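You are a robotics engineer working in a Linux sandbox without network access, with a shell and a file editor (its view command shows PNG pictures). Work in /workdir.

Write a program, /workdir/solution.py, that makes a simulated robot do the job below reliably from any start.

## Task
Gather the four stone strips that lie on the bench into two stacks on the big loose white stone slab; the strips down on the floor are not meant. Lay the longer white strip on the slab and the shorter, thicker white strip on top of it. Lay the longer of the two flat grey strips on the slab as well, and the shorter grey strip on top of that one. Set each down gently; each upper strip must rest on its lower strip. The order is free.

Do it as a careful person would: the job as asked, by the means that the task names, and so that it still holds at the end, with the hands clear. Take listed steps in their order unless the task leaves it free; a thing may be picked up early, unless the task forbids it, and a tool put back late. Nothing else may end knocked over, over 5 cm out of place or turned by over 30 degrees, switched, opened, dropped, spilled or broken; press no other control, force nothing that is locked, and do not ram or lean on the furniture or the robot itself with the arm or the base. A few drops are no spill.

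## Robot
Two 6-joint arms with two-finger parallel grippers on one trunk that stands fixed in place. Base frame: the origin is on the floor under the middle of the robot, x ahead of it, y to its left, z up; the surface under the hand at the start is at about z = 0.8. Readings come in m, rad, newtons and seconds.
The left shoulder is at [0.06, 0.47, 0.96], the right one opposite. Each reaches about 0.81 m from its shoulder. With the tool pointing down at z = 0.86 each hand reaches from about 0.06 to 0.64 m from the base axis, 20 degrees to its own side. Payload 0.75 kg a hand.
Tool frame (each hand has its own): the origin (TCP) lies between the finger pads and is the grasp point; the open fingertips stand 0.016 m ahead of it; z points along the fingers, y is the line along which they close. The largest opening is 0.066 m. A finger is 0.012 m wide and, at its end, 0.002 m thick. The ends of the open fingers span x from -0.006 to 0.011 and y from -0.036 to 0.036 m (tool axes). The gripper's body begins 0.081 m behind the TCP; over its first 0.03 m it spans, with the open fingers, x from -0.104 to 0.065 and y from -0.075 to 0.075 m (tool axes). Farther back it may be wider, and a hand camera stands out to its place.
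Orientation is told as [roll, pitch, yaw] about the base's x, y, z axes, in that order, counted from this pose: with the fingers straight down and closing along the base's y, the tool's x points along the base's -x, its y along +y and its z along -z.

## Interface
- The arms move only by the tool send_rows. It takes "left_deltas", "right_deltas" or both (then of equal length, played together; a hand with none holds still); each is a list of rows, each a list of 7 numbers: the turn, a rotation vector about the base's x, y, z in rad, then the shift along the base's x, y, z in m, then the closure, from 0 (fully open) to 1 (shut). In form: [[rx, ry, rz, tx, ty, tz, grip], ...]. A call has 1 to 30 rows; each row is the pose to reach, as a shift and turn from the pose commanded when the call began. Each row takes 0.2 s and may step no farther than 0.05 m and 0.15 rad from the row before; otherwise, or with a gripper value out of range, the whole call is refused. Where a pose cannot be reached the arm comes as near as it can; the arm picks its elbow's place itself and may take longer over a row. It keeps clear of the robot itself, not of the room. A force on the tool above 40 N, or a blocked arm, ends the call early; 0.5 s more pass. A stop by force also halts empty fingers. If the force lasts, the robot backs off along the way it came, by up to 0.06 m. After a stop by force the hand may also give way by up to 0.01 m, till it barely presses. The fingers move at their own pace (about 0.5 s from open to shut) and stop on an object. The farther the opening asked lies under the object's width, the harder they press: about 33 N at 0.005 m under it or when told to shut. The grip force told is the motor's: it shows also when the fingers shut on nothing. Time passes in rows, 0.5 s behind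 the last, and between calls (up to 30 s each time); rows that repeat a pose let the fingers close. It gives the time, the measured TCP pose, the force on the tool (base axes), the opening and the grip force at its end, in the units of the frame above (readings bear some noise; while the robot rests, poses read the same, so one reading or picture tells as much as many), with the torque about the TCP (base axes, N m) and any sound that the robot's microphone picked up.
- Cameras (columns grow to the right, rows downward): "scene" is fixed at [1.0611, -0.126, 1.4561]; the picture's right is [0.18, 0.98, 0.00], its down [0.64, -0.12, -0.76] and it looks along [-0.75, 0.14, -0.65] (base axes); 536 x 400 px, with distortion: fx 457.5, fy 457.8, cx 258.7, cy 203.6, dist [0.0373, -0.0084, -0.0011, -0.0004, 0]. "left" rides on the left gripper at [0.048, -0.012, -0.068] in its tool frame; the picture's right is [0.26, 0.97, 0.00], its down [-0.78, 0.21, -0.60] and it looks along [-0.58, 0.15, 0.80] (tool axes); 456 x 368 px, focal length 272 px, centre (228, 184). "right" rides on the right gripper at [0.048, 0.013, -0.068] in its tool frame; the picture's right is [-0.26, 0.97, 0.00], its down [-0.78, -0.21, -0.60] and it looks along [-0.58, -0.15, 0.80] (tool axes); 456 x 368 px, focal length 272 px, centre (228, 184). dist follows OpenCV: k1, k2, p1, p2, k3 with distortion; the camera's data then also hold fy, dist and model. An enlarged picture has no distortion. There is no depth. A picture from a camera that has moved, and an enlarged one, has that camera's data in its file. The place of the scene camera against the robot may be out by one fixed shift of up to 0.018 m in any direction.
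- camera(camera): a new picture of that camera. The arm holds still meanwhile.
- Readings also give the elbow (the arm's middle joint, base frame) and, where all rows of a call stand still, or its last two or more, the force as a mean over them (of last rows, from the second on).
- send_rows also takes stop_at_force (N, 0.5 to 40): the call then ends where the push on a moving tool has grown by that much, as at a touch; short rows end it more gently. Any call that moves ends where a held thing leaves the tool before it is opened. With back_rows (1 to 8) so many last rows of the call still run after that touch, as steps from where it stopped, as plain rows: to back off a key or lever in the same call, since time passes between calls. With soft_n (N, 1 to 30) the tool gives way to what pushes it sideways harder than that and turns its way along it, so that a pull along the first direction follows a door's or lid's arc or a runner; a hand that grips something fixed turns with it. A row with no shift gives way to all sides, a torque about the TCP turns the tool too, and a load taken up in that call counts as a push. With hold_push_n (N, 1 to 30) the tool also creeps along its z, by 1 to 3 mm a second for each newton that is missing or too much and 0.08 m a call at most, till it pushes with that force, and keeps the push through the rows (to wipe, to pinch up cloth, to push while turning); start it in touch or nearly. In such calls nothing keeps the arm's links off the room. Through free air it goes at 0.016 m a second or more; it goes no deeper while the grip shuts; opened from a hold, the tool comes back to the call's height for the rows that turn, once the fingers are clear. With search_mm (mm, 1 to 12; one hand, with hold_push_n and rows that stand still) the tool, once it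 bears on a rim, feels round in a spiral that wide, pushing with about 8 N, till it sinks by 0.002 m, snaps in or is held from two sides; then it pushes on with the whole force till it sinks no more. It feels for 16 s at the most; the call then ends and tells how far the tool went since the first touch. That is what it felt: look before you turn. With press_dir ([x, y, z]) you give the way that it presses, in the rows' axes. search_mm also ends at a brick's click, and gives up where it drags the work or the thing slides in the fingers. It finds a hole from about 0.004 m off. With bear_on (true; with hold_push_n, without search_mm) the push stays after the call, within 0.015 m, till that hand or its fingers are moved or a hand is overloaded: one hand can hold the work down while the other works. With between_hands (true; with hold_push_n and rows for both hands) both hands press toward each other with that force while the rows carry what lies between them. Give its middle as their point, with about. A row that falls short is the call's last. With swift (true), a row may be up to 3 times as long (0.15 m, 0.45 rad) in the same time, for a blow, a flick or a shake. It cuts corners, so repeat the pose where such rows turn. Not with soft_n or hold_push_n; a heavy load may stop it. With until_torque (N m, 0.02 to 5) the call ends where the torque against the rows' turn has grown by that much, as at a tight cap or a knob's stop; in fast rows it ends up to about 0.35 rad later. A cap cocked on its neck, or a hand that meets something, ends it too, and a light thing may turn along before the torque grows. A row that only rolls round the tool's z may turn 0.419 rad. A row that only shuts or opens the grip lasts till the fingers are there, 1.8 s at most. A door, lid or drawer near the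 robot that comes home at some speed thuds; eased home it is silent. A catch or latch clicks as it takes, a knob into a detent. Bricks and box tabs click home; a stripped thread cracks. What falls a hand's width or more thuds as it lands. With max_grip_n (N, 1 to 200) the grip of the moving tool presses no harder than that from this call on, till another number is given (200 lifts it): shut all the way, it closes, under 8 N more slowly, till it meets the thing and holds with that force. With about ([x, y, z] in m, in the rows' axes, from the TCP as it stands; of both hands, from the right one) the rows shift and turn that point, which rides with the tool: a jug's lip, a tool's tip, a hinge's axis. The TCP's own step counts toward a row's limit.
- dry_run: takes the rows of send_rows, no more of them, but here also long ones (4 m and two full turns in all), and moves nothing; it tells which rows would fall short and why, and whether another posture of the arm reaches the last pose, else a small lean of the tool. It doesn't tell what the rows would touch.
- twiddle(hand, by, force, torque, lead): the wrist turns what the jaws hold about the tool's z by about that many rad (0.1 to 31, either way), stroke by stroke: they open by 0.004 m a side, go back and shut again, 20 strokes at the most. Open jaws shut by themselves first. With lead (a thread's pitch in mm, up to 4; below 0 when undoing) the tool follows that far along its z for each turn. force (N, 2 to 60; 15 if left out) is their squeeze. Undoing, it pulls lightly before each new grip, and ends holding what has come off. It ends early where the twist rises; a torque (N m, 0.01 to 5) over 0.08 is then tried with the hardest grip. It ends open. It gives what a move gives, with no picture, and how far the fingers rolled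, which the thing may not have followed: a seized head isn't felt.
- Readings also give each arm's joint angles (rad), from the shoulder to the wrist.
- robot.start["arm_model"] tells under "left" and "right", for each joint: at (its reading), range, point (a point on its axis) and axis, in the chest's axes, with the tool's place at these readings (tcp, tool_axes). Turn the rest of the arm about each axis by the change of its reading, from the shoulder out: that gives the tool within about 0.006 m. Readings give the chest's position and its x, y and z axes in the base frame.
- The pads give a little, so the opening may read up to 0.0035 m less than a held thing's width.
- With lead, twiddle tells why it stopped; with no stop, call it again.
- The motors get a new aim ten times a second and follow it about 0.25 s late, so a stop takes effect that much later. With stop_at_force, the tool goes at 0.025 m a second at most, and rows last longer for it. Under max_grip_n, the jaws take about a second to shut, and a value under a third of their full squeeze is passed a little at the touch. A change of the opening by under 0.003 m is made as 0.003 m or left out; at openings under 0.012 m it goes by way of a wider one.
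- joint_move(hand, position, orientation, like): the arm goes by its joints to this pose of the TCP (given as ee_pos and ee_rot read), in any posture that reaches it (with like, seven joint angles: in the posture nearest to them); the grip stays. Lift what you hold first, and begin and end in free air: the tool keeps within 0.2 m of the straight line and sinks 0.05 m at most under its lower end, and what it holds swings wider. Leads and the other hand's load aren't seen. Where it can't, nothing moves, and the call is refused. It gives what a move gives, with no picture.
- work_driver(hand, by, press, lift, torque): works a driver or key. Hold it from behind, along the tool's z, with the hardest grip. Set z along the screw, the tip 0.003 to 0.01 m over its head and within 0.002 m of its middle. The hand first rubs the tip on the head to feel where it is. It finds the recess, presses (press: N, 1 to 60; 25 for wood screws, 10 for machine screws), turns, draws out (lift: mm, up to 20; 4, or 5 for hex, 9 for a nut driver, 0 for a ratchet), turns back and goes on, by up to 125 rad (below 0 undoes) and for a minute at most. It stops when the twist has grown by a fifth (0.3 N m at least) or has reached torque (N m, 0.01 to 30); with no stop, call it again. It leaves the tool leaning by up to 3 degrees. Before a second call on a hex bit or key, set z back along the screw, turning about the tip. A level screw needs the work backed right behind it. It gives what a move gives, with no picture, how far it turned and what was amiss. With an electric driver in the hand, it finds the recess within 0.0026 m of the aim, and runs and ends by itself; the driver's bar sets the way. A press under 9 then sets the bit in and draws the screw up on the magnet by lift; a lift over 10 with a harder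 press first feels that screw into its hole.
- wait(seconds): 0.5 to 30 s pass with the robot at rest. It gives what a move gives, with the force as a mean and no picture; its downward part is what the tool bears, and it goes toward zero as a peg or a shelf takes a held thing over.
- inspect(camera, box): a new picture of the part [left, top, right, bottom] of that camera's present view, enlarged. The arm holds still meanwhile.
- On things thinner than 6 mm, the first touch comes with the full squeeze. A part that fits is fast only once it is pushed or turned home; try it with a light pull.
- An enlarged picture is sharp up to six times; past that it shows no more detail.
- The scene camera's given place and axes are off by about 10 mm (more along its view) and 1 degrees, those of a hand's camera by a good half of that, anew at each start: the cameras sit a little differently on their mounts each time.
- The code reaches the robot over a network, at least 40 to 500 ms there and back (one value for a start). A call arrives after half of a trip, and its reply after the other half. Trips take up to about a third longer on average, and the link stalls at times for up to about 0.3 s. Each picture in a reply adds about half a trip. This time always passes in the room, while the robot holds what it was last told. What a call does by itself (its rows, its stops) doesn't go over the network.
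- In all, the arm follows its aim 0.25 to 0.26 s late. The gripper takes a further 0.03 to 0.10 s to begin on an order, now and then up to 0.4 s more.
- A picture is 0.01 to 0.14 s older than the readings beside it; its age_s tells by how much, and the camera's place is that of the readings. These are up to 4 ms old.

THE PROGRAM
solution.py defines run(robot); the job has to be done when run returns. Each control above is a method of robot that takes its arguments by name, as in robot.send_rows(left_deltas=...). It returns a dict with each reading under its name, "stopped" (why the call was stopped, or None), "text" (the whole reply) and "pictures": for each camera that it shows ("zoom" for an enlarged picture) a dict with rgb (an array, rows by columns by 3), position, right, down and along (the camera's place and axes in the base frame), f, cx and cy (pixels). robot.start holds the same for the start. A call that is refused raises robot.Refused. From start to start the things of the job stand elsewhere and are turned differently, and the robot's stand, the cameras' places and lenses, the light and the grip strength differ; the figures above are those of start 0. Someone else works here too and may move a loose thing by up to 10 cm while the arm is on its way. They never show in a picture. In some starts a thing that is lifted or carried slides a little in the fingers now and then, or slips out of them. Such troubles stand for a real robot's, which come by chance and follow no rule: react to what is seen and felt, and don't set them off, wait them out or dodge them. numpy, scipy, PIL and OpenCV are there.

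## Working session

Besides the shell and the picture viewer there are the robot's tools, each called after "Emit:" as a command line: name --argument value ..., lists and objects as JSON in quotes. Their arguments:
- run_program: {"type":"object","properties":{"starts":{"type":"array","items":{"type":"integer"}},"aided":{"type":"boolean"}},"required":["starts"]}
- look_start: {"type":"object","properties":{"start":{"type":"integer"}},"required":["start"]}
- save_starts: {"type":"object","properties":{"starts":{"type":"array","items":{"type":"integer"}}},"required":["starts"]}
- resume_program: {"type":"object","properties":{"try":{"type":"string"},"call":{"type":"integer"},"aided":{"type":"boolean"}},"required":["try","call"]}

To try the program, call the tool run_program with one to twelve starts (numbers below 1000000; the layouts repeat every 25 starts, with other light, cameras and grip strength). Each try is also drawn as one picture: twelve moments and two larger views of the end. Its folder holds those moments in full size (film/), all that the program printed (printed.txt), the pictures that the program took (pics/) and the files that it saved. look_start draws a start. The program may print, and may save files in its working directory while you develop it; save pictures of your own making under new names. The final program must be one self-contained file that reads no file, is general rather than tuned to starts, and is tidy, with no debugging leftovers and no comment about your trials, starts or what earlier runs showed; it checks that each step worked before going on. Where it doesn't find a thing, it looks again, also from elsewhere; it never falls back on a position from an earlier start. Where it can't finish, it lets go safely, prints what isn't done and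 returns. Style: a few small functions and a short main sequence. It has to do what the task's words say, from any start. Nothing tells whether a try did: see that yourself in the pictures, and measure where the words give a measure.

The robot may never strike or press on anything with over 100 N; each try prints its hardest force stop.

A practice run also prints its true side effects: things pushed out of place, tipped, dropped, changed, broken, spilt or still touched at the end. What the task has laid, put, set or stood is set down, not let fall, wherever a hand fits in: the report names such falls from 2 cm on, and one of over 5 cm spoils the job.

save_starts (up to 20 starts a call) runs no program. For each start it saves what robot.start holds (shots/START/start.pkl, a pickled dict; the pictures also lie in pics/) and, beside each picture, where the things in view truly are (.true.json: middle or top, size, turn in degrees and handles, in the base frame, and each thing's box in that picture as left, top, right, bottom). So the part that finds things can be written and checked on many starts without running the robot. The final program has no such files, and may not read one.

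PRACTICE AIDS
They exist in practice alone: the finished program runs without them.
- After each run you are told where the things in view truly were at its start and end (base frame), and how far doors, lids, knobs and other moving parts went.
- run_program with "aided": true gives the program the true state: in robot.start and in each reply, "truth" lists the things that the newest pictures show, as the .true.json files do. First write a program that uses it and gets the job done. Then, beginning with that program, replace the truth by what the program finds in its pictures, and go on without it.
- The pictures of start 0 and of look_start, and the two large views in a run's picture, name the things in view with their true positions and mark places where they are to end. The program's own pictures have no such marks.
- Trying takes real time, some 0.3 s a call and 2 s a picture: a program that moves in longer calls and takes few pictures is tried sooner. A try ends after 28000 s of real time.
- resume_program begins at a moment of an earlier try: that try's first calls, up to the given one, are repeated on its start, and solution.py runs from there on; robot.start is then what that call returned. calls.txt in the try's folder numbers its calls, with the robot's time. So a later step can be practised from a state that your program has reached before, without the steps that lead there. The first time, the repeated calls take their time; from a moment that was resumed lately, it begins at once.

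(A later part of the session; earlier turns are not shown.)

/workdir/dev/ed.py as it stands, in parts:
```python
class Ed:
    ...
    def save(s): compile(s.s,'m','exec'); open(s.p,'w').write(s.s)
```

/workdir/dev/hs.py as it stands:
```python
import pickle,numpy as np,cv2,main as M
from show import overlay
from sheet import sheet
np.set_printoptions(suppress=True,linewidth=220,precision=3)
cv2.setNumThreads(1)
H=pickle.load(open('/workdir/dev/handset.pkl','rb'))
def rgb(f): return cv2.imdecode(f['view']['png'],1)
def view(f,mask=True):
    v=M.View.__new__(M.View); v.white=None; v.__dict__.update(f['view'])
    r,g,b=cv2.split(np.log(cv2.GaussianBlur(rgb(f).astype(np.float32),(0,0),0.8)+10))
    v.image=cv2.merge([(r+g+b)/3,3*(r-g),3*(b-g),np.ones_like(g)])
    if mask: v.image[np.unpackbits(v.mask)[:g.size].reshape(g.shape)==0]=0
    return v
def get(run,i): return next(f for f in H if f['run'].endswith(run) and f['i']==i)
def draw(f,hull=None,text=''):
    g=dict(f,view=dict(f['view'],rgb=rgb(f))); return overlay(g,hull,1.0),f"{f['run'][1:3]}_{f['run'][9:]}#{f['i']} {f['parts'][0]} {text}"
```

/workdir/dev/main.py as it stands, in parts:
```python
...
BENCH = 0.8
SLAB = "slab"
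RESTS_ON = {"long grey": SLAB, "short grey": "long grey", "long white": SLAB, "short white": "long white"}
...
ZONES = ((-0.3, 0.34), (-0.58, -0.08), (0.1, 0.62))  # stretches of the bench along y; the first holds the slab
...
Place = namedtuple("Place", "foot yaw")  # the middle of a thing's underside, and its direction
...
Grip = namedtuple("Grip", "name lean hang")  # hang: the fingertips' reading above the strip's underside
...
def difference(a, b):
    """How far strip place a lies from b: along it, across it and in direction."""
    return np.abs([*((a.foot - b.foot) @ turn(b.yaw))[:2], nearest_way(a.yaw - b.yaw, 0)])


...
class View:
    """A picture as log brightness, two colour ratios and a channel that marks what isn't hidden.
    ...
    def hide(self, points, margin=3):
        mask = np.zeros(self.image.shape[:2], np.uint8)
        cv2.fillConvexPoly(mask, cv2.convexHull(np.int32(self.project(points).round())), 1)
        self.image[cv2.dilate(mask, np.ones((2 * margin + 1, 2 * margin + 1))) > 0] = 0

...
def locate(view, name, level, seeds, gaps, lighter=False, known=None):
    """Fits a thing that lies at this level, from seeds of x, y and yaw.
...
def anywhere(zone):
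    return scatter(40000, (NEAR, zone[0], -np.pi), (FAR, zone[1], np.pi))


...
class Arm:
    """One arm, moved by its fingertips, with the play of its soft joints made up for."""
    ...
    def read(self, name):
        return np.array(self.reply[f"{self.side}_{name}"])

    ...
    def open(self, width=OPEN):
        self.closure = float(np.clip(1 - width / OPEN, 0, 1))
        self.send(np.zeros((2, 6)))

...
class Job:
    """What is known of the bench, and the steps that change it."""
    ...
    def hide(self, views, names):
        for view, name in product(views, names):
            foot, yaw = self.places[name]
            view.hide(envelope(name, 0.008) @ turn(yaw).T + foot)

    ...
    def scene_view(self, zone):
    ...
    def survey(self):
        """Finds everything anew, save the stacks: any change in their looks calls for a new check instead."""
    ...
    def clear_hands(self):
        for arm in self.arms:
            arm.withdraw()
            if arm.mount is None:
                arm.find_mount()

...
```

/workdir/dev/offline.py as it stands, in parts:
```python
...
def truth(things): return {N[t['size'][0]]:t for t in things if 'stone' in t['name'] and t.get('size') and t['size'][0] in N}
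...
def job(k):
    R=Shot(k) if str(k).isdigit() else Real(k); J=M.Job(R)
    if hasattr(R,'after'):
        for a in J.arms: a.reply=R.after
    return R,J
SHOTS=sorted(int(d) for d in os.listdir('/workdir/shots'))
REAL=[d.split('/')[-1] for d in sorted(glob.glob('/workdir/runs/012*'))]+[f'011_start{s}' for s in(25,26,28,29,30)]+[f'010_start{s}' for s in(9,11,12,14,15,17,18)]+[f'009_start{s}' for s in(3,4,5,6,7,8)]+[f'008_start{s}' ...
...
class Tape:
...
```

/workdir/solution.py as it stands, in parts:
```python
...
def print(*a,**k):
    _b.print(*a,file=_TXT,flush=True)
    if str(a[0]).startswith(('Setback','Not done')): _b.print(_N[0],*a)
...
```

```bash
cd /workdir/dev; cat offline.py; echo ------; cat t14.py; echo ------; cat t15.py; echo ------; cat t17.py; echo -----; cat t27.py
```

```text
import pickle,json,glob,os,numpy as np,cv2,main as M
np.set_printoptions(suppress=True,linewidth=220,precision=3)
N={.297:'long white',.239:'short white',.301:'long grey',.201:'short grey',.315:'slab'}
def truth(things): return {N[t['size'][0]]:t for t in things if 'stone' in t['name'] and t.get('size') and t['size'][0] in N}
class Shot:
    "zooms made from the start picture"
    def __init__(s,n):
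        s.start=pickle.load(open(f'/workdir/shots/{n}/start.pkl','rb')); s.truth=truth(json.load(open(f'/workdir/shots/{n}/pics/000_scene.true.json'))['things'])
    def inspect(s,camera,box):
        p=s.start['pictures']['scene']; K=np.array([[p['f'],0,p['cx']],[0,p['fy'],p['cy']],[0,0,1]])
        l,t,r,b=box; z=min(536/(r-l),396/(b-t)); f=p['f']*z; cx=268-((l+r)/2-p['cx'])*z; cy=198-((t+b)/2-p['cy'])*z
        m=cv2.initUndistortRectifyMap(K,p['dist'],None,np.array([[f,0,cx],[0,f,cy],[0,0,1]]),(536,396),cv2.CV_32FC1)
        return {'pictures':{'zoom':dict(p,f=f,cx=cx,cy=cy,rgb=cv2.remap(p['rgb'],*m,cv2.INTER_CUBIC))}}
class Real:
    "zooms as the robot gave them"
    def __init__(s,run):
        d=f'/workdir/runs/{run}'
        if os.path.exists(d+'/survey.pkl'): s.start,L=pickle.load(open(d+'/survey.pkl','rb'))
        else:
            n=run.split('start')[1]; L=[(a,c,r) for a,b,c,r in pickle.load(open(d+'/log.pkl','rb'))[0]]; s.start=dict(L[0][2]); s.start.update(pickle.load(open('/workdir/shots/0/start.pkl','rb')))
            j=json.load(open(d+'/pics/000_scene.json')) if os.path.exists(d+'/pics/000_scene.json') else None
        s.z=[r for n,kw,r in L if n=='inspect'][:3]; s.i=0; s.truth={}
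        for r in s.z: s.truth.update(truth(r['truth']))
        first=[n for n,kw,r in L].index('inspect'); s.after=[r for n,kw,r in L[:first] if 'left_ee_rot' in r][-1]
    def inspect(s,camera,box): s.i+=1; return s.z[(s.i-1)%3]
def job(k):
    R=Shot(k) if str(k).isdigit() else Real(k); J=M.Job(R)
    if hasattr(R,'after'):
        for a in J.arms: a.reply=R.after
    return R,J
SHOTS=sorted(int(d) for d in os.listdir('/workdir/shots'))
REAL=[d.split('/')[-1] for d in sorted(glob.glob('/workdir/runs/012*'))]+[f'011_start{s}' for s in(25,26,28,29,30)]+[f'010_start{s}' for s in(9,11,12,14,15,17,18)]+[f'009_start{s}' for s in(3,4,5,6,7,8)]+[f'008_start{s}' for s in(1,10,13,19)]+[f'007_start{s}' for s in(0,2,16)]
REAL+=[d.split('/')[-1] for d in sorted(glob.glob('/workdir/runs/017*'))]
class Tape:
    "plays recorded replies in their order"
    Refused=RuntimeError
    def __init__(s,run):
        s.start,s.L=pickle.load(open(f'/workdir/runs/{run}/survey.pkl','rb')); s.i=0; s.truth={}
        for n,kw,r in s.L: s.truth.update(truth(r.get('truth') or []))
    def __getattr__(s,n):
        def f(**kw):
            m,_,r=s.L[s.i]; assert m==n,(m,n); s.i+=1; return r
        return f
------
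# first survey on all saved sets: true scores and best false scores
from offline import *
from main import *
import main as M,sys
from multiprocessing import Pool
cv2.setNumThreads(1)
def one(k):
    R,J=job(k); rec=[]; loc=M.locate
    def l(view,name,*a,**kw):
        r=loc(view,name,*a,**kw); rec.append((name,r,view)); return r
    M.locate=l; J.search=lambda names:None
    try:
        J.survey(); out={}
        if SLAB not in J.places: return k,None
        t=R.truth['slab']; off=J.places[SLAB].foot-(*t['centre'][:2],.8)
        views=[v for n,r,v in rec[1:4]]
        for n in RESTS_ON:
            best=max((r for m,r,v in rec if m==n),key=lambda r:r.score); t=R.truth.get(n)
            d=difference(best.place,Place(np.append(t['centre'][:2],.8)+off,np.radians(t['yaw']))) if t else np.full(3,np.nan)
            out[n]=dict(score=best.score,share=best.share,d=d)
        for n in RESTS_ON:
            f=max((loc(v,n,BENCH,anywhere(v.zone),(.007,.003)) for v in views),key=lambda r:r.score); out[n]['false']=f.score; out[n]['fplace']=tuple(f.place)
        return k,out
    finally: M.locate=loc
if __name__=='__main__':
    with Pool(2) as p: D=dict(p.map(one,REAL+SHOTS,1))
    pickle.dump(D,open('t14.pkl','wb'))
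------
import pickle,numpy as np
np.set_printoptions(suppress=True,linewidth=220,precision=3)
D=pickle.load(open('t14.pkl','rb')); print('no slab',[k for k,d in D.items() if d is None]); D={k:d for k,d in D.items() if d}
for n in ['long white','short white','long grey','short grey']:
    bad=[(k,round(float(d[n]['score']),2),d[n]['d']) for k,d in D.items() if not (d[n]['d']<(.03,.025,.12)).all()]
    good={k:d[n] for k,d in D.items() if (d[n]['d']<(.03,.025,.12)).all()}
    print(n,'bad',bad); print('  lowest true',[(k,round(float(g['score']),2),round(float(g['share']),2)) for k,g in sorted(good.items(),key=lambda x:x[1]['score'])[:8]])
    print('  highest false',[(k,round(float(g['false']),2),g['fplace'][0][:2].round(2).tolist()) for k,g in sorted(good.items(),key=lambda x:-x[1]['false'])[:8]])
------
# search views: every strip searched for with the hands' cameras
from offline import *
from main import *
import main as M,sys
from sheet import sheet
from show import overlay
from multiprocessing import Pool
cv2.setNumThreads(1)
vi=View.__init__
def init(s,p,*a,**k): vi(s,p,*a,**k); s.rgb=p['rgb']
View.__init__=init
def one(k):
    R=Tape(k); J=Job(R); J.clear_hands(); rec=[]; loc=M.locate; srch=J.search
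    def l(view,name,*a,**kw):
        r=loc(view,name,*a,**kw); rec.append((name,r,view,np.packbits(view.image[...,3]>0))); return r
    M.locate=l; J.search=lambda names:None; txt=k+'\n'; ims=[]
    order=[SLAB,'long white','short white','long grey','short grey']
    def report(tag,nv):
        nonlocal txt
        views=[x[2] for x in rec if x[0]=='long white']
        for n in order:
            if not any(x[0]==n for x in rec): continue
            _,r,v,m=max((x for x in rec if x[0]==n),key=lambda x:x[1].score); t=R.truth[n]
            d=difference(r.place,Place(np.append(t['centre'][:2],.8),np.radians(t['yaw'])))
            f=max((loc(w,n,BENCH,anywhere(w.zone),(.007,.003)) for w in views),key=lambda r:r.score) if n!=SLAB else r
            txt+=f"   {tag} {n:12s} {r.score:.2f}/{r.share:.2f} {d} {'BAD' if (d>(.05,.045,.15)).any() else '   '} false {f.score:.2f} {f.place.foot[:2]}\n"
            if (d>(.05,.045,.15)).any() or r.score<.3: ims.append((overlay(dict(view=dict(v.__dict__,mask=m),hull=r.hull,parts=[n])),f'{k[9:]} {tag} {n} {r.score:.2f}'))
        rec.clear()
    try:
        J.survey(); report('scene ',3); J.places={}; srch(order); report('search',8)
    finally: M.locate=loc
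    return txt,ims
if __name__=='__main__':
    with Pool(2) as p: out=p.map(one,[k for k in REAL if k.startswith('017')],1)
    print(''.join(t for t,_ in out)); sheet([i for _,m in out for i in m][:24],'/tmp/a.png',4)
-----
# overview set: label by a near-truth fit, then the full search from shifted seeds, and the margin over false fits
from hs import *
from main import *
from multiprocessing import Pool
import sys
def prep(f):
    v=view(f); v.white,v.colours=v.median()+(.57,0,0),CLOSE_COLOURS; n=f['parts'][0]
    return v,n,('white' in n or f['level']<.81)
def one(k):
    f=H[k]; v,n,li=prep(f); t=f['truth'][n]; T=Place(np.array(t['centre']),np.radians(t['yaw']))
    lab=locate(v,n,f['level'],around(T,.015,.014,.1,3000),(.004,.003),li)
    G=Place(T.foot+turn(T.yaw)@np.random.default_rng(k).uniform(-1,1,3)*(.03,.03,0),T.yaw)
    seeds=around(G,.06,.065,.15,28000); full=locate(v,n,f['level'],seeds,(.007,.003),li)
    e=(np.c_[seeds[:,:2]-lab.place.foot[:2],seeds[:,2]]@turn(lab.place.yaw))[:,1]
    false=[locate(v,n,f['level'],seeds[m],(.005,.003),li) for m in(e>.018,e<-.018)]
    false=[s for s in false if (difference(s.place,lab.place)>(.025,.012,.08)).any()]
    return k,lab,full,max(false,key=lambda s:s.score,default=None),difference(lab.place,T)
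if __name__=='__main__':
    K=[k for k,f in enumerate(H) if f['kind']=='overview' and sys.argv[1] in f['parts'][0] and f['run']!='011_start27' and abs(f['truth'][f['parts'][0]]['foot_top_z'][0]-f['level'])<.016]
    with Pool(2) as p: R=p.map(one,K,2)
    ims=[]; mg=[]
    for k,lab,full,false,e in R:
        f=H[k]; bad=(difference(full.place,lab.place)>(.015,.006,.06)).any(); m=lab.score-(false.score if false else -.1); mg.append(m)
        if bad or m<.1 or lab.score<.25:
            print(f['run'],f['i'],f['parts'][0],round(f['level'],3),f"lab {lab.score:.2f} full {full.score:.2f} margin {m:.2f}",e,'BAD' if bad else '')
            ims+=[draw(f,lab.hull,f'label {lab.score:.2f}'),draw(f,(full if bad or not false else false).hull,f'{"full" if bad else "false"} {(full if bad or not false else false).score:.2f}')]
    print(len(R),'margins',np.percentile(mg,(0,2,10,50)),'scores',np.percentile([r[1].score for r in R],(0,2,10,50)),'false',np.percentile([r[3].score for r in R if r[3]],(50,90,98,100)))
    if ims: sheet(ims[:16],'/tmp/a.png',4)
```

```bash
cd /workdir/dev; cat harness.py; echo ------; cat inject_drop.py; echo ------; cat score.py; echo -----; cat lg.sh; echo ----; cat ed.py; ls /workdir /workdir/runs | head -80
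```

```text
# ---- practice harness (not part of the final program)
import pickle as _pickle, time as _time, traceback as _tb, sys as _sys
np.set_printoptions(suppress=True, linewidth=220, precision=4)
import builtins as _b
_TXT=open('log.txt','w')
def print(*a,**k):
    _b.print(*a,file=_TXT,flush=True)
    if str(a[0]).startswith(('Setback','Not done')): _b.print(_N[0],*a)
_LOG=[]; _FITS=[]; _TRUTH={}; _OTHER={}; _N=[0]
_NAMES={.297:'long white',.239:'short white',.301:'long grey',.201:'short grey',.315:'slab'}
def _note(r):
    for t in r.get('truth',[]) or []:
        if 'stone' in t['name'] and t.get('size') and t['size'][0] in _NAMES:
            n=_NAMES[t['size'][0]]; o=_TRUTH.get(n); _TRUTH[n]=t
            if o and (np.abs(np.subtract(o['centre'],t['centre'])).max()>.0025 or abs(o['yaw']-t['yaw'])>1.5 or abs(o['tilt']-t['tilt'])>1.5):
                print('      TRUTH',n,t['centre'],t['yaw'],'tilt',t['tilt'],t['foot_top_z'])
class _Robot:
    def __init__(s,r): s._r=r; s.start=r.start; s.Refused=r.Refused; _note(r.start)
    def __getattr__(s,name):
        def f(**kw):
            r=getattr(s._r,name)(**kw); _N[0]+=1; _note(r)
            _LOG.append((name,_where(),kw,r)); return r
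        return f
def _where():
    f=_sys._getframe(); out=[]
    while f:
        n=f.f_code.co_name
        if not n.startswith(('_','<')) and n not in('f','run','send','lay','clear_hands','advance','find_strips') and f.f_globals is globals(): out.append(n)
        f=f.f_back
    return '.'.join(out[::-1])
_vinit=View.__init__
def _init(s,picture,*a,**k): _vinit(s,picture,*a,**k); s.rgb=picture['rgb']; s.call=_N[0]
View.__init__=_init
_locate=locate
def locate(view,name,level,seeds,gaps,*a,**k):
    t=_time.process_time(); r=_locate(view,name,level,seeds,gaps,*a,**k); parts=[name]
    st={k_:v for k_,v in view.__dict__.items() if k_!='image'}; st['mask']=np.packbits(view.image[...,3]>0)
    _FITS.append(dict(where=_where(),view=st,parts=parts,level=level,seeds=(seeds.min(0),seeds.max(0),len(seeds)),gaps=gaps,a=[tuple(x) if isinstance(x,tuple) else x for x in a],k={i:(tuple(x) if isinstance(x,tuple) else x) for i,x in k.items()},place=tuple(r.place),score=r.score,share=r.share,tilt=r.tilt,hull=r.hull,truth=dict(_TRUTH)))
    if 'survey' not in _where() or 'closer' in _where():
        print(f'   fit#{len(_FITS)-1} {_where()} {parts} {r.place.foot} yaw {np.degrees(r.place.yaw):.1f} score {r.score:.2f}/{r.share:.2f} tilt {np.degrees(r.tilt).round(1)} {_time.process_time()-t:.1f}s')
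    return r
_move=Arm.move
def _mv(s,tip,rot,*a,**k):
    w=_where(); r=_move(s,tip,rot,*a,**k); e=-s.way_to(tip,rot)*1e3
    print(f'{_N[0]:3d} {s.side} {w:28s} tip {s.tip} yaw {np.degrees(s.read("ee_rot")[2]):.1f} err {e[:3].round(0)} {((s.tip-tip)*1e3).round(1)} F {s.read("contact_force")} w {s.read("grip_width")} {"" if r else s.reply["stopped"]}'); return r
Arm.move=_mv
_survey=Job.survey
def _sv(s):
    n=len(_FITS); _survey(s); best={}
    for f in _FITS[n:]: best.setdefault('+'.join(f['parts'])+('@' if 'search' in f['where'] else ''),[]).append(round(float(f['score']),2))
    print(_N[0],'SURVEY',best,'checked',s.checked)
    for n,p in s.places.items():
        t=_TRUTH.get(n); print(f'      {n:12s} {p.foot} {np.degrees(p.yaw):.1f}',(f"truth {t['centre']} {t['yaw']} tilt {t['tilt']}" if t else ''))
Job.survey=_sv
_un=Job.change
def _u(s,n):
    r=_un(s,n); print('   CHANGE',n,round(float(r),2),'call',_N[0]); return r
Job.change=_u
_pick=Job.pick
def _pk(s,arm,name):
    print('=== PICK',name); r=_pick(s,arm,name); print('    grip',arm.grip,'offset',s.offset,'mount',arm.mount); return r
Job.pick=_pk
_run=run
def run(robot):
    try: _run(_Robot(robot))
    except Exception: _tb.print_exc(file=_sys.stdout)
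    finally: _pickle.dump((_LOG,_FITS),open('log.pkl','wb'))
_send=Arm.send
def _sd(s,rows,**k):
    a=s.tip; r=_send(s,rows,**k)
    if k: print(_N[0],'SEND',k,'moved',(s.tip-a)*1e3,'F',s.read('contact_force'),s.reply['stopped'])
    return r
Arm.send=_sd
------

# ---- practice only: lets each strip go once on its way, to try the recovery
_carry=Job.carry; _DROPPED=set(); _RNG=[None]
def _cy(s,arm,start,end):
    name=arm.grip.name
    if _RNG[0] is None: _RNG[0]=np.random.default_rng(int(abs(s.robot.start['pictures']['scene']['position'][0])*1e6)+SALT)
    if name in _DROPPED or name not in WHICH: return _carry(s,arm,start,end)
    _DROPPED.add(name); count=int(max(np.linalg.norm(end.foot-start.foot)/.05,abs(end.yaw-start.yaw)/.25))+1
    at=_RNG[0].integers(max(1,int(FROM*count)),count+1); k=[0]; go=arm.go
    def g(*a,**kw):
        go(*a,**kw)
        if k[0]==at:
            print(f'Setback: TEST DROP of {name} at step {at} of {count}')
            arm.grip=None; arm.lost_at=arm.tip; arm.open(SIZE[name][1]+.012); arm.open(0.0); raise Setback(f'the {name} strip slipped out of the fingers')
        k[0]+=1
    arm.go=g
    try: _carry(s,arm,start,end)
    finally: del arm.go
Job.carry=_cy
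------
# score.py RUNPREFIX : end state from the logged truth, top forces, probe effects
import pickle,sys,glob,numpy as np
N={.297:'long white',.239:'short white',.301:'long grey',.201:'short grey',.315:'slab'}
for d in sorted(glob.glob(f'../runs/{sys.argv[1]}*')):
    L,F=pickle.load(open(d+'/log.pkl','rb')); T={}; out=[]; before=None; fmax=0; probes=[]
    for name,where,kw,r in L:
        if where.startswith('check') and before is None: before=dict(T)
        for t in r.get('truth',[]) or []:
            if 'stone' in t['name'] and t.get('size') and t['size'][0] in N: T[N[t['size'][0]]]=t
        if not where.startswith('check') and before:
            probes.append(max(np.linalg.norm(np.subtract(T[n]['centre'],before[n]['centre'])) for n in before)*1e3); before=None
        if name=='send_rows': fmax=max(fmax,r[('left' if 'left_deltas' in kw else 'right')+'_contact_force'][2])
    for c in('grey','white'):
        a,b=T['long '+c],T['short '+c]; y=np.radians(a['yaw']); v=np.subtract(b['centre'],a['centre'])*1e3
        out.append(f"{c}: along {v[0]*np.cos(y)+v[1]*np.sin(y):4.0f} across {-v[0]*np.sin(y)+v[1]*np.cos(y):3.0f} dz {v[2]:3.0f} skew {(b['yaw']-a['yaw']+90)%180-90:3.0f}")
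    print(d[8:],' | '.join(out),'| Fz max',fmax,'| probe shifts',np.round(probes,0))
-----
#!/bin/bash
# lg.sh RUN FROMCALL TOCALL : log lines between two calls
awk -v a=$2 -v b=$3 '{ if (match($0,/^ *[0-9]+ /)) n=$1+0; if (n>=a && n<=b) print }' /workdir/runs/$1/log.txt | sed -E 's/ +/ /g; s/np.float64//g' | cut -c1-${4:-170}
----
class Ed:
    def __init__(s,p='/workdir/dev/main.py'): s.p=p; s.s=open(p).read()
    def __call__(s,a,b):
        assert s.s.count(a)==1,(s.s.count(a),a); s.s=s.s.replace(a,b)
    def save(s): compile(s.s,'m','exec'); open(s.p,'w').write(s.s)
/workdir:
dev
pics
runs
shots
solution.py
start0

/workdir/runs:
002_start0
003_start0
003_start1
003_start3
004_start0
004_start16
005_start0
005_start16
006_start0
006_start16
006_start2
006_start7
007_start0
007_start16
007_start2
007_start7
008_start1
008_start10
008_start13
008_start19
008_start5
008_start7
009_start3
009_start4
009_start5
009_start6
009_start7
009_start8
010_start11
010_start12
010_start14
010_start15
010_start17
010_start18
010_start9
011_start25
011_start26
011_start27
011_start28
011_start29
011_start30
012_start27
012_start31
012_start32
012_start33
012_start34
012_start35
012_start36
012_start37
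012_start38
012_start39
012_start40
012_start41
017_start110
017_start111
017_start50
017_start51
017_start55
017_start59
017_start63
017_start64
017_start66
017_start69
017_start84
017_start86
018_start29
019_start150
019_start151
019_start152
019_start153
019_start154
```

```bash
cd /workdir/dev; cp main.py main_v9b.py; cp main.py ../solution.py; python - <<'E'
from ed import Ed
rep=Ed()
rep("""        self.offset = np.zeros(3)  # where the hands find things, less where the scene camera sees them
""","""        self.offset = np.zeros(3)  # where the hands find things, less where the scene camera sees them
        self.proven_offset = self.offset  # the last one that a grip bore out
""")
rep("""        earlier, self.views = self.views, [self.scene_view(zone) for zone in ZONES]
""","""        self.offset = self.proven_offset
        earlier, self.views = self.views, [self.scene_view(zone) for zone in ZONES]
""")
rep("""        old_offset, self.offset = self.offset, seen.place.foot - self.places[name].foot
""","""        self.offset = seen.place.foot - self.places[name].foot
""")
rep("""            self.offset = old_offset
""","")
rep("""        arm.grip = Grip(name, lean, max(hang, 0.0))
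""","""        arm.grip, self.proven_offset = Grip(name, lean, max(hang, 0.0)), self.offset
""")
rep.save()
E
cat > t14.py <<'E'
# first survey on all saved sets: true scores and best false scores
from offline import *
from main import *
import main as M,sys
from multiprocessing import Pool
cv2.setNumThreads(1)
def one(k):
    R,J=job(k); got={}; fnd=J.find; kept=[]
    def f(views,names,expected):
        r=fnd(views,names,expected); got.update(r); kept[:]=views; return r
    J.find=f; J.search=lambda names:None
    J.survey(); out={}
    if SLAB not in J.places: return k,None
    t=R.truth['slab']; off=J.places[SLAB].foot-(*t['centre'][:2],.8)
    views=deepcopy(kept)
    for n in RESTS_ON:
        if n in got:
            for v in views: v.hide(got[n].hull,0)
    for n in RESTS_ON:
        t=R.truth.get(n)
        if n not in got: out[n]=dict(score=0,share=0,d=np.full(3,9.)); continue
        best=got[n]
        d=difference(best.place,Place(np.append(t['centre'][:2],.8)+off,np.radians(t['yaw']))) if t else np.full(3,np.nan)
        out[n]=dict(score=best.score,share=best.share,d=d)
    for n in RESTS_ON:
        f=max((locate(v,n,BENCH,anywhere(v.zone),(.007,.003)) for v in views),key=lambda r:r.score); out[n]['false']=f.score; out[n]['fplace']=tuple(f.place)
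    return k,out
if __name__=='__main__':
    with Pool(2) as p: D=dict(p.map(one,REAL+SHOTS,1))
    pickle.dump(D,open('t14.pkl','wb'))
E
python t15.py > t15_old.txt 2>&1; cat t15_old.txt; export OMP_NUM_THREADS=1 OPENBLAS_NUM_THREADS=1; python -c "
from offline import *; print(len(REAL),len(SHOTS))"; (time python t14.py) 2>&1 | tail -5; python t15.py
```

```text
no slab [63, 86]
long white bad [(59, 0.36, array([0.102, 0.003, 0.033]))]
  lowest true [(67, 0.32, 0.75), (4, 0.34, 0.79), (100, 0.37, 0.81), (131, 0.39, 0.83), (104, 0.4, 0.85), (107, 0.4, 0.87), (134, 0.42, 1.0), (111, 0.42, 0.99)]
  highest false [(128, 0.29, [0.67, 0.42]), (11, 0.29, [0.66, 0.27]), (56, 0.28, [0.65, 0.53]), (138, 0.27, [0.59, 0.52]), (13, 0.27, [0.6, -0.44]), (0, 0.25, [0.63, 0.43]), (55, 0.25, [0.7, 0.14]), ('012_start27', 0.24, [0.36, -0.11])]
short white bad [(69, 0.12, array([0.617, 0.35 , 0.074])), (111, 0.31, array([0.716, 0.137, 0.315])), (144, 0.2, array([0.615, 0.355, 0.042]))]
  lowest true [(59, 0.27, 0.79), ('011_start26', 0.31, 0.96), (126, 0.32, 0.88), (131, 0.34, 0.79), (60, 0.35, 0.81), (4, 0.36, 0.83), (82, 0.36, 1.0), (67, 0.38, 0.83)]
  highest false [(11, 0.32, [0.66, 0.27]), (13, 0.31, [0.6, -0.43]), (101, 0.28, [0.62, -0.35]), (138, 0.28, [0.65, 0.48]), (114, 0.26, [0.64, 0.03]), (79, 0.26, [0.62, 0.31]), (55, 0.26, [0.69, 0.16]), (52, 0.25, [0.63, 0.51])]
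long grey bad []
  lowest true [(110, 0.29, 1.0), (64, 0.3, 1.0), ('012_start34', 0.3, 0.79), (85, 0.31, 1.0), (3, 0.32, 0.8), (5, 0.32, 1.0), (1, 0.32, 1.0), (142, 0.32, 1.0)]
  highest false [(137, 0.29, [0.23, -0.38]), (3, 0.28, [0.25, -0.4]), (58, 0.28, [0.25, -0.45]), (15, 0.28, [0.24, -0.39]), (112, 0.27, [0.21, -0.28]), (67, 0.27, [0.23, -0.23]), (125, 0.26, [0.24, 0.29]), ('010_start15', 0.25, [0.24, -0.39])]
short grey bad [(55, 0.21, array([0.61 , 0.611, 1.14 ])), (84, 0.23, array([0.241, 0.466, 1.32 ]))]
  lowest true [(17, 0.17, 0.57), (50, 0.17, 0.79), (59, 0.18, 0.67), (51, 0.23, 0.67), (110, 0.23, 1.0), (66, 0.24, 1.0), (16, 0.29, 1.0), (10, 0.29, 0.99)]
  highest false [('012_start34', 0.29, [0.24, 0.06]), ('012_start27', 0.27, [0.21, -0.15]), (112, 0.26, [0.21, 0.11]), (125, 0.25, [0.23, 0.24]), (58, 0.25, [0.24, -0.38]), (137, 0.25, [0.22, -0.23]), (67, 0.24, [0.23, -0.19]), (116, 0.24, [0.61, -0.55])]
49 100
Still running in the background as job /tmp/bash_jobs.1000/c368859755b1 (pid 9081).
```

```bash
tail -n +14 /tmp/bash_jobs.1000/c368859755b1/stdout | cut -c1-1500
```

```text
49 100

real	18m41.909s
user	36m45.371s
sys	0m2.926s
no slab [86]
long white bad [(59, 0.36, array([0.102, 0.003, 0.037])), (63, 0.0, array([9., 9., 9.]))]
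  lowest true [(67, 0.32, 0.74), (4, 0.34, 0.79), (100, 0.37, 0.81), (131, 0.39, 0.83), (104, 0.4, 0.85), (107, 0.4, 0.83), (134, 0.4, 0.97), (111, 0.4, 0.99)]
  highest false [(112, 0.28, [0.66, 0.43]), (138, 0.27, [0.59, 0.52]), (11, 0.27, [0.66, 0.28]), (140, 0.26, [0.62, 0.5]), (119, 0.26, [0.69, 0.38]), (52, 0.26, [0.53, 0.56]), (0, 0.25, [0.63, 0.43]), (3, 0.25, [0.68, 0.6])]
short white bad [(59, 0.0, array([9., 9., 9.])), (69, 0.0, array([9., 9., 9.])), (111, 0.0, array([9., 9., 9.])), (144, 0.0, array([9., 9., 9.]))]
  lowest true [(126, 0.32, 0.92), (63, 0.33, 0.76), (131, 0.34, 0.79), (60, 0.35, 0.81), (4, 0.36, 0.83), (82, 0.37, 1.0), (110, 0.38, 0.86), (92, 0.38, 1.0)]
  highest false [(11, 0.32, [0.66, 0.27]), (13, 0.29, [0.6, -0.42]), (138, 0.28, [0.66, 0.48]), ('017_start55', 0.27, [0.71, 0.16]), (77, 0.27, [0.71, -0.23]), (114, 0.27, [0.64, 0.03]), (119, 0.26, [0.69, 0.38]), (79, 0.26, [0.62, 0.31])]
long grey bad [(64, 0.0, array([9., 9., 9.]))]
  lowest true [(142, 0.3, 0.97), ('012_start34', 0.3, 0.79), (110, 0.31, 1.0), (85, 0.31, 1.0), (3, 0.32, 0.8), (5, 0.32, 1.0), (1, 0.32, 1.0), (77, 0.32, 1.0)]
  highest false [(3, 0.31, [0.25, -0.4]), (12, 0.31, [0.25, -0.36]), (127, 0.31, [0.49, -0.52]), (15, 0.31, [0.23, -0.38]), (67, 0.3, [0.24, -0.38]), ('009_start3', 0.3, [0.26, -0.27]), ('017_start55', 0.29, [0.24, -0.21]), ('012_start40', 0.29, [0.22, -0.39])]
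short grey bad [(10, 0.0, array([9., 9., 9.])), (16, 0.0, array([9., 9., 9.])), (17, 0.0, array([9., 9., 9.])), (50, 0.0, array([9., 9., 9.])), (51, 0.0, array([9., 9., 9.])), (55, 0.0, array([9., 9., 9.])), (59, 0.0, array([9., 9., 9.])), (66, 0.0, array([9., 9., 9.])), (69, 0.0, array([9., 9., 9.])), (84, 0.0, array([9., 9., 9.])), (110, 0.0, array([9., 9., 9.]))]
  lowest true [('017_start66', 0.3, 1.0), (53, 0.3, 1.0), (1, 0.3, 1.0), (141, 0.31, 1.0), (91, 0.31, 1.0), (116, 0.31, 1.0), (125, 0.32, 1.0), (136, 0.33, 1.0)]
  highest false [(3, 0.33, [0.44, -0.56]), (137, 0.32, [0.31, -0.54]), (139, 0.3, [0.26, -0.09]), ('012_start27', 0.29, [0.21, -0.14]), (106, 0.29, [0.22, -0.47]), ('012_start34', 0.29, [0.24, 0.06]), (54, 0.28, [0.3, -0.59]), (65, 0.28, [0.26, -0.41])]
```

```bash
cd /workdir/dev; export OMP_NUM_THREADS=1 OPENBLAS_NUM_THREADS=1; grep -n "def colour_mismatch" -A 12 main_v9a.py; grep -n "def median" -A 4 main_v9a.py
cat > t29.py <<'E'
from offline import *
from main import *
import main as M,sys,main_v9a as O
from multiprocessing import Pool
import t14
cm,md=M.colour_mismatch,M.View.median
src=open('main_v9a.py').read()
def one(a):
    k,mode=a
    M.colour_mismatch=cm; M.View.median=md
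    if mode&1: M.View.median=O.View.median
    if mode&2: M.colour_mismatch=O.colour_mismatch
    _,o=t14.one(k)
    return k,mode,{n:(round(float(o[n]['score']),2),round(float(o[n]['false']),2)) for n in ('long grey','short grey')}
if __name__=='__main__':
    with Pool(2) as p:
        for r in p.imap(one,[(k,m) for k in('009_start3','017_start55','012_start40','012_start34',3,127,137,12) for m in(0,1,2)]): print(r)
E
timeout 550 python t29.py
```

```text
232:def colour_mismatch(view, name, rotation, origin):
233-    """For many poses: the share of a strip's top that has the wrong colour."""
234-    if name.split()[-1] not in view.colours:
235-        return 0.0
236-    points = np.linspace(-0.45, 0.45, 24).reshape(6, 4, 1) * (SIZE[name][0], 0, 0) + SIZE[name][2] * UP
237-    top = view.sample(rotation, origin, points).mean(2)
238-    colour, spread = view.colours[name.split()[-1]]
239-    off = np.linalg.norm((top[..., :3] - view.white - colour) / spread, axis=2)
240-    return np.where(top[..., 3] > 0.999, np.clip(off - 1, 0, 1), 0.15).mean(1)
241-
242-
243-def locate(view, name, level, seeds, gaps, lighter=False, known=None):
244-    """Fits a thing that lies at this level, from seeds of x, y and yaw.
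165:    def median(self):
166-        return np.median(self.image[self.image[..., 3] > 0, :3], 0)
167-
168-    def hide(self, points, margin=3):
169-        mask = np.zeros(self.image.shape[:2], np.uint8)
('009_start3', 0, {'long grey': (0.44, 0.3), 'short grey': (0.47, 0.26)})
('009_start3', 1, {'long grey': (0.44, 0.3), 'short grey': (0.48, 0.26)})multiprocessing.pool.RemoteTraceback: 
"""
Traceback (most recent call last):
  File "/workdir/dev/t29.py", line 13, in one
    _,o=t14.one(k)
        ~~~~~~~^^^
  File "/workdir/dev/t14.py", line 12, in one
    J.survey(); out={}
    ~~~~~~~~^^
  File "/workdir/dev/main.py", line 667, in survey
    if not self.find(self.views[:1], [SLAB], expected):
           ~~~~~~~~~^^^^^^^^^^^^^^^^^^^^^^^^^^^^^^^^^^
  File "/workdir/dev/t14.py", line 10, in f
    r=fnd(views,names,expected); got.update(r); kept[:]=views; return r
  File "/workdir/dev/main.py", line 592, in find
    alike, views = sight_alike(views, [name for name in names if name.endswith(kind)], expected)
                   ~~~~~~~~~~~^^^^^^^^^^^^^^^^^^^^^^^^^^^^^^^^^^^^^^^^^^^^^^^^^^^^^^^^^^^^^^^^^^
  File "/workdir/dev/main.py", line 323, in sight_alike
    return max(map(in_turn, permutations(names)), key=lambda result: sum(seen.score for seen in result[0].values()))
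  File "/workdir/dev/main.py", line 317, in in_turn
    if seen := sight(covered, name, expected.get(name)):
               ~~~~~^^^^^^^^^^^^^^^^^^^^^^^^^^^^^^^^^^^
  File "/workdir/dev/main.py", line 306, in sight
    seen = best(lambda view: anywhere(view.zone), BENCH, (0.015, 0.007, 0.003)[name != SLAB:])
  File "/workdir/dev/main.py", line 304, in best
    return max((locate(view, name, level, seeds(view), gaps, name == SLAB) for view in views), key=lambda s: s.score)
  File "/workdir/dev/main.py", line 304, in <genexpr>
    return max((locate(view, name, level, seeds(view), gaps, name == SLAB) for view in views), key=lambda s: s.score)
                ~~~~~~^^^^^^^^^^^^^^^^^^^^^^^^^^^^^^^^^^^^^^^^^^^^^^^^^^^^
  File "/workdir/dev/main.py", line 279, in locate
    x, score = climb(rate, x, stride)
               ~~~~~^^^^^^^^^^^^^^^^^
  File "/workdir/dev/main.py", line 132, in climb
    rates = np.concatenate([rate(part) for part in np.array_split(seeds, len(seeds) // 1000 + 1)])
                            ~~~~^^^^^^
  File "/workdir/dev/main.py", line 269, in rate
    return match - 0.5 * colour_mismatch(view, name, rotation, origin, gap) - 0.004 * doubt
                         ~~~~~~~~~~~~~~~^^^^^^^^^^^^^^^^^^^^^^^^^^^^^^^^^^^
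TypeError: colour_mismatch() takes 4 positional arguments but 5 were given
"""

The above exception was the direct cause of the following exception:

Traceback (most recent call last):
  File "/workdir/dev/t29.py", line 17, in <module>
    for r in p.imap(one,[(k,m) for k in('009_start3','017_start55','012_start40','012_start34',3,127,137,12) for m in(0,1,2)]): print(r)
             ~~~~~~^^^^^^^^^^^^^^^^^^^^^^^^^^^^^^^^^^^^^^^^^^^^^^^^^^^^^^^^^^^^^^^^^^^^^^^^^^^^^^^^^^^^^^^^^^^^^^^^^^^^^^^^^^^
TypeError: colour_mismatch() takes 4 positional arguments but 5 were given
```

```bash
cd /workdir/dev; export OMP_NUM_THREADS=1 OPENBLAS_NUM_THREADS=1; sed -i 's/M.colour_mismatch=O.colour_mismatch/M.colour_mismatch=lambda v,n,r,o,g:O.colour_mismatch(v,n,r,o)/' t29.py; timeout 550 python t29.py
```

```text
('009_start3', 0, {'long grey': (0.44, 0.3), 'short grey': (0.47, 0.26)})
('009_start3', 1, {'long grey': (0.44, 0.3), 'short grey': (0.48, 0.26)})
('009_start3', 2, {'long grey': (0.44, 0.3), 'short grey': (0.47, 0.26)})
('017_start55', 0, {'long grey': (0.45, 0.29), 'short grey': (0.33, 0.26)})
('017_start55', 1, {'long grey': (0.45, 0.29), 'short grey': (0.33, 0.27)})
('017_start55', 2, {'long grey': (0.45, 0.29), 'short grey': (0.33, 0.27)})
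('012_start40', 0, {'long grey': (0.39, 0.29), 'short grey': (0.4, 0.24)})
('012_start40', 1, {'long grey': (0.39, 0.3), 'short grey': (0.4, 0.21)})
('012_start40', 2, {'long grey': (0.39, 0.3), 'short grey': (0.4, 0.23)})
('012_start34', 0, {'long grey': (0.3, 0.27), 'short grey': (0.45, 0.29)})
('012_start34', 1, {'long grey': (0.3, 0.28), 'short grey': (0.45, 0.31)})
('012_start34', 2, {'long grey': (0.3, 0.26), 'short grey': (0.45, 0.29)})
(3, 0, {'long grey': (0.32, 0.31), 'short grey': (0.47, 0.33)})
(3, 1, {'long grey': (0.31, 0.31), 'short grey': (0.47, 0.33)})
(3, 2, {'long grey': (0.32, 0.31), 'short grey': (0.47, 0.32)})
(127, 0, {'long grey': (0.43, 0.31), 'short grey': (0.44, 0.28)})
(127, 1, {'long grey': (0.43, 0.3), 'short grey': (0.43, 0.26)})
(127, 2, {'long grey': (0.43, 0.29), 'short grey': (0.44, 0.28)})
(137, 0, {'long grey': (0.38, 0.29), 'short grey': (0.44, 0.32)})
(137, 1, {'long grey': (0.38, 0.29), 'short grey': (0.44, 0.32)})
(137, 2, {'long grey': (0.38, 0.28), 'short grey': (0.44, 0.32)})
(12, 0, {'long grey': (0.35, 0.31), 'short grey': (0.46, 0.25)})
(12, 1, {'long grey': (0.35, 0.31), 'short grey': (0.46, 0.26)})
(12, 2, {'long grey': (0.35, 0.31), 'short grey': (0.46, 0.24)})
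```

```bash
cd /workdir/dev; export OMP_NUM_THREADS=1 OPENBLAS_NUM_THREADS=1
cat > t17.py <<'E'
# search views: every strip searched for with the hands' cameras
from offline import *
from main import *
import main as M,sys
from multiprocessing import Pool
cv2.setNumThreads(1)
def one(k):
    R=Tape(k); J=Job(R); J.clear_hands(); srch=J.search; fnd=J.find; got={}; kept=[]
    def f(views,names,expected):
        r=fnd(views,names,expected); got.update(r); kept[:]=views; return r
    J.find=f; J.search=lambda names:None; txt=k+'\n'
    order=[SLAB,'long white','short white','long grey','short grey']
    def report(tag):
        nonlocal txt
        views=deepcopy(kept)
        for n in got:
            if n!=SLAB:
                for v in views: v.hide(got[n].hull,0)
        for n in order:
            if n not in got: txt+=f"   {tag} {n:12s} NOT FOUND\n"; continue
            r=got[n]; t=R.truth[n]
            d=difference(r.place,Place(np.append(t['centre'][:2],.8),np.radians(t['yaw'])))
            f=max((locate(w,n,BENCH,anywhere(w.zone),(.007,.003)) for w in views),key=lambda r:r.score) if n!=SLAB else r
            txt+=f"   {tag} {n:12s} {r.score:.2f}/{r.share:.2f} {d} {'BAD' if (d>(.05,.045,.15)).any() else '   '} false {f.score:.2f} {f.place.foot[:2]}\n"
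        got.clear()
    J.survey(); got.clear(); J.places={}; srch(order); report('search')
    return txt
if __name__=='__main__':
    with Pool(2) as p: out=p.map(one,[k for k in REAL if k.startswith('017')],1)
    print(''.join(out))
E
timeout 570 python t17.py 2>&1 | tail -80
```

```text
multiprocessing.pool.RemoteTraceback: 
"""
Traceback (most recent call last):
  File "/workdir/dev/t17.py", line 26, in one
    J.survey(); got.clear(); J.places={}; srch(order); report('search')
                                          ~~~~^^^^^^^
  File "/workdir/dev/main.py", line 605, in search
    arm.go(np.array([NEAR, y, 1.05]), attitude(0.0))
    ~~~~~~^^^^^^^^^^^^^^^^^^^^^^^^^^^^^^^^^^^^^^^^^^
  File "/workdir/dev/main.py", line 415, in go
    if not self.move(tip, rotation, step) or np.linalg.norm(self.tip - tip) < within:
           ~~~~~~~~~^^^^^^^^^^^^^^^^^^^^^
  File "/workdir/dev/main.py", line 406, in move
    if not self.send(rows):
           ~~~~~~~~~^^^^^^
  File "/workdir/dev/main.py", line 384, in send
    self.reply = self.robot.send_rows(**{f"{self.side}_deltas": np.insert(rows, 6, self.closure, 1).tolist()}, **options)
                 ~~~~~~~~~~~~~~~~~~~~^^^^^^^^^^^^^^^^^^^^^^^^^^^^^^^^^^^^^^^^^^^^^^^^^^^^^^^^^^^^^^^^^^^^^^^^^^^^^^^^^^^^
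  File "/workdir/dev/offline.py", line 42, in f
    m,_,r=s.L[s.i]; assert m==n,(m,n); s.i+=1; return r
                           ^^^^
AssertionError: ('wait', 'send_rows')
"""

The above exception was the direct cause of the following exception:

Traceback (most recent call last):
  File "/workdir/dev/t17.py", line 29, in <module>
    with Pool(2) as p: out=p.map(one,[k for k in REAL if k.startswith('017')],1)
                           ~~~~~^^^^^^^^^^^^^^^^^^^^^^^^^^^^^^^^^^^^^^^^^^^^^^^^
AssertionError: ('wait', 'send_rows')
```

```bash
cd /workdir/dev; export OMP_NUM_THREADS=1 OPENBLAS_NUM_THREADS=1
python - <<'E'
from ed import Ed
rep=Ed('/workdir/dev/offline.py')
rep("""            m,_,r=s.L[s.i]; assert m==n,(m,n); s.i+=1; return r
""","""            while s.L[s.i][0]!=n: s.i+=1
            s.i+=1; return s.L[s.i-1][2]
""")
rep.save()
rep=Ed('/workdir/dev/t17.py')
rep("def one(k):","Arm.go=lambda *a,**k:None; Arm.withdraw=lambda s:None\ndef one(k):")
rep("J.survey(); got.clear();","J.views=[J.scene_view(z) for z in ZONES]; got.clear();")
rep.save()
E
timeout 570 python t17.py 2>&1 | tail -80
```

```text
multiprocessing.pool.RemoteTraceback: 
"""
Traceback (most recent call last):
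  File "/workdir/dev/t17.py", line 27, in one
    J.views=[J.scene_view(z) for z in ZONES]; got.clear(); J.places={}; srch(order); report('search')
                                                                        ~~~~^^^^^^^
  File "/workdir/dev/main.py", line 606, in search
    view = arm.look()
  File "/workdir/dev/main.py", line 493, in look
    view = View(self.picture(), self.tip, slack, tilt, self.attitude.apply(self.mount))
                ~~~~~~~~~~~~^^
  File "/workdir/dev/main.py", line 490, in picture
    return self.robot.camera(camera=self.side)["pictures"][self.side]
           ~~~~~~~~~~~~~~~~~~~~~~~~~~~~~~~~~~~~~~~~~~~~~~~^^^^^^^^^^^
KeyError: 'left'
"""

The above exception was the direct cause of the following exception:

Traceback (most recent call last):
  File "/workdir/dev/t17.py", line 30, in <module>
    with Pool(2) as p: out=p.map(one,[k for k in REAL if k.startswith('017')],1)
                           ~~~~~^^^^^^^^^^^^^^^^^^^^^^^^^^^^^^^^^^^^^^^^^^^^^^^^
KeyError: 'left'
```

```bash
cd /workdir/dev; export OMP_NUM_THREADS=1 OPENBLAS_NUM_THREADS=1
python - <<'E'
from offline import *
R=Tape('017_start55')
for n,kw,r in R.L:
    if n!='send_rows': print(n,kw if n!='wait' else (r['left_ee_pos'],r['right_ee_pos']))
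E
grep -l "search" ../runs/02*/log.txt | head -30
```

```text
wait ([0.2333, 0.2991, 1.0476], [0.384, -0.166, 0.9812])
camera {'camera': 'left'}
wait ([0.2338, 0.2986, 1.0481], [0.2315, -0.3005, 1.0524])
camera {'camera': 'right'}
inspect {'camera': 'scene', 'box': [89, 175, 388, 378]}
inspect {'camera': 'scene', 'box': [0, 197, 200, 400]}
inspect {'camera': 'scene', 'box': [236, 163, 497, 335]}
wait ([0.2546, 0.0461, 1.0614], [0.2311, -0.301, 1.0521])
camera {'camera': 'left'}
wait ([0.2535, 0.1985, 1.0671], [0.2308, -0.3013, 1.0519])
camera {'camera': 'left'}
wait ([0.2527, 0.3499, 1.0694], [0.2304, -0.3016, 1.0519])
camera {'camera': 'left'}
wait ([0.2498, 0.5014, 1.0671], [0.2303, -0.3017, 1.0519])
camera {'camera': 'left'}
wait ([0.2352, 0.2993, 1.0448], [0.2531, -0.0486, 1.0583])
camera {'camera': 'right'}
wait ([0.2358, 0.2989, 1.045], [0.2533, -0.2016, 1.0682])
camera {'camera': 'right'}
wait ([0.236, 0.2986, 1.0452], [0.2517, -0.3506, 1.0691])
camera {'camera': 'right'}
wait ([0.2364, 0.2987, 1.0452], [0.2493, -0.501, 1.068])
camera {'camera': 'right'}
../runs/023_start184/log.txt
```

```bash
cd /workdir/dev; (cat main.py harness.py inject_drop.py; echo "SALT=1; FROM=0.4; WHICH=set(RESTS_ON)") > ../solution.py
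```

```text
(no output)
```

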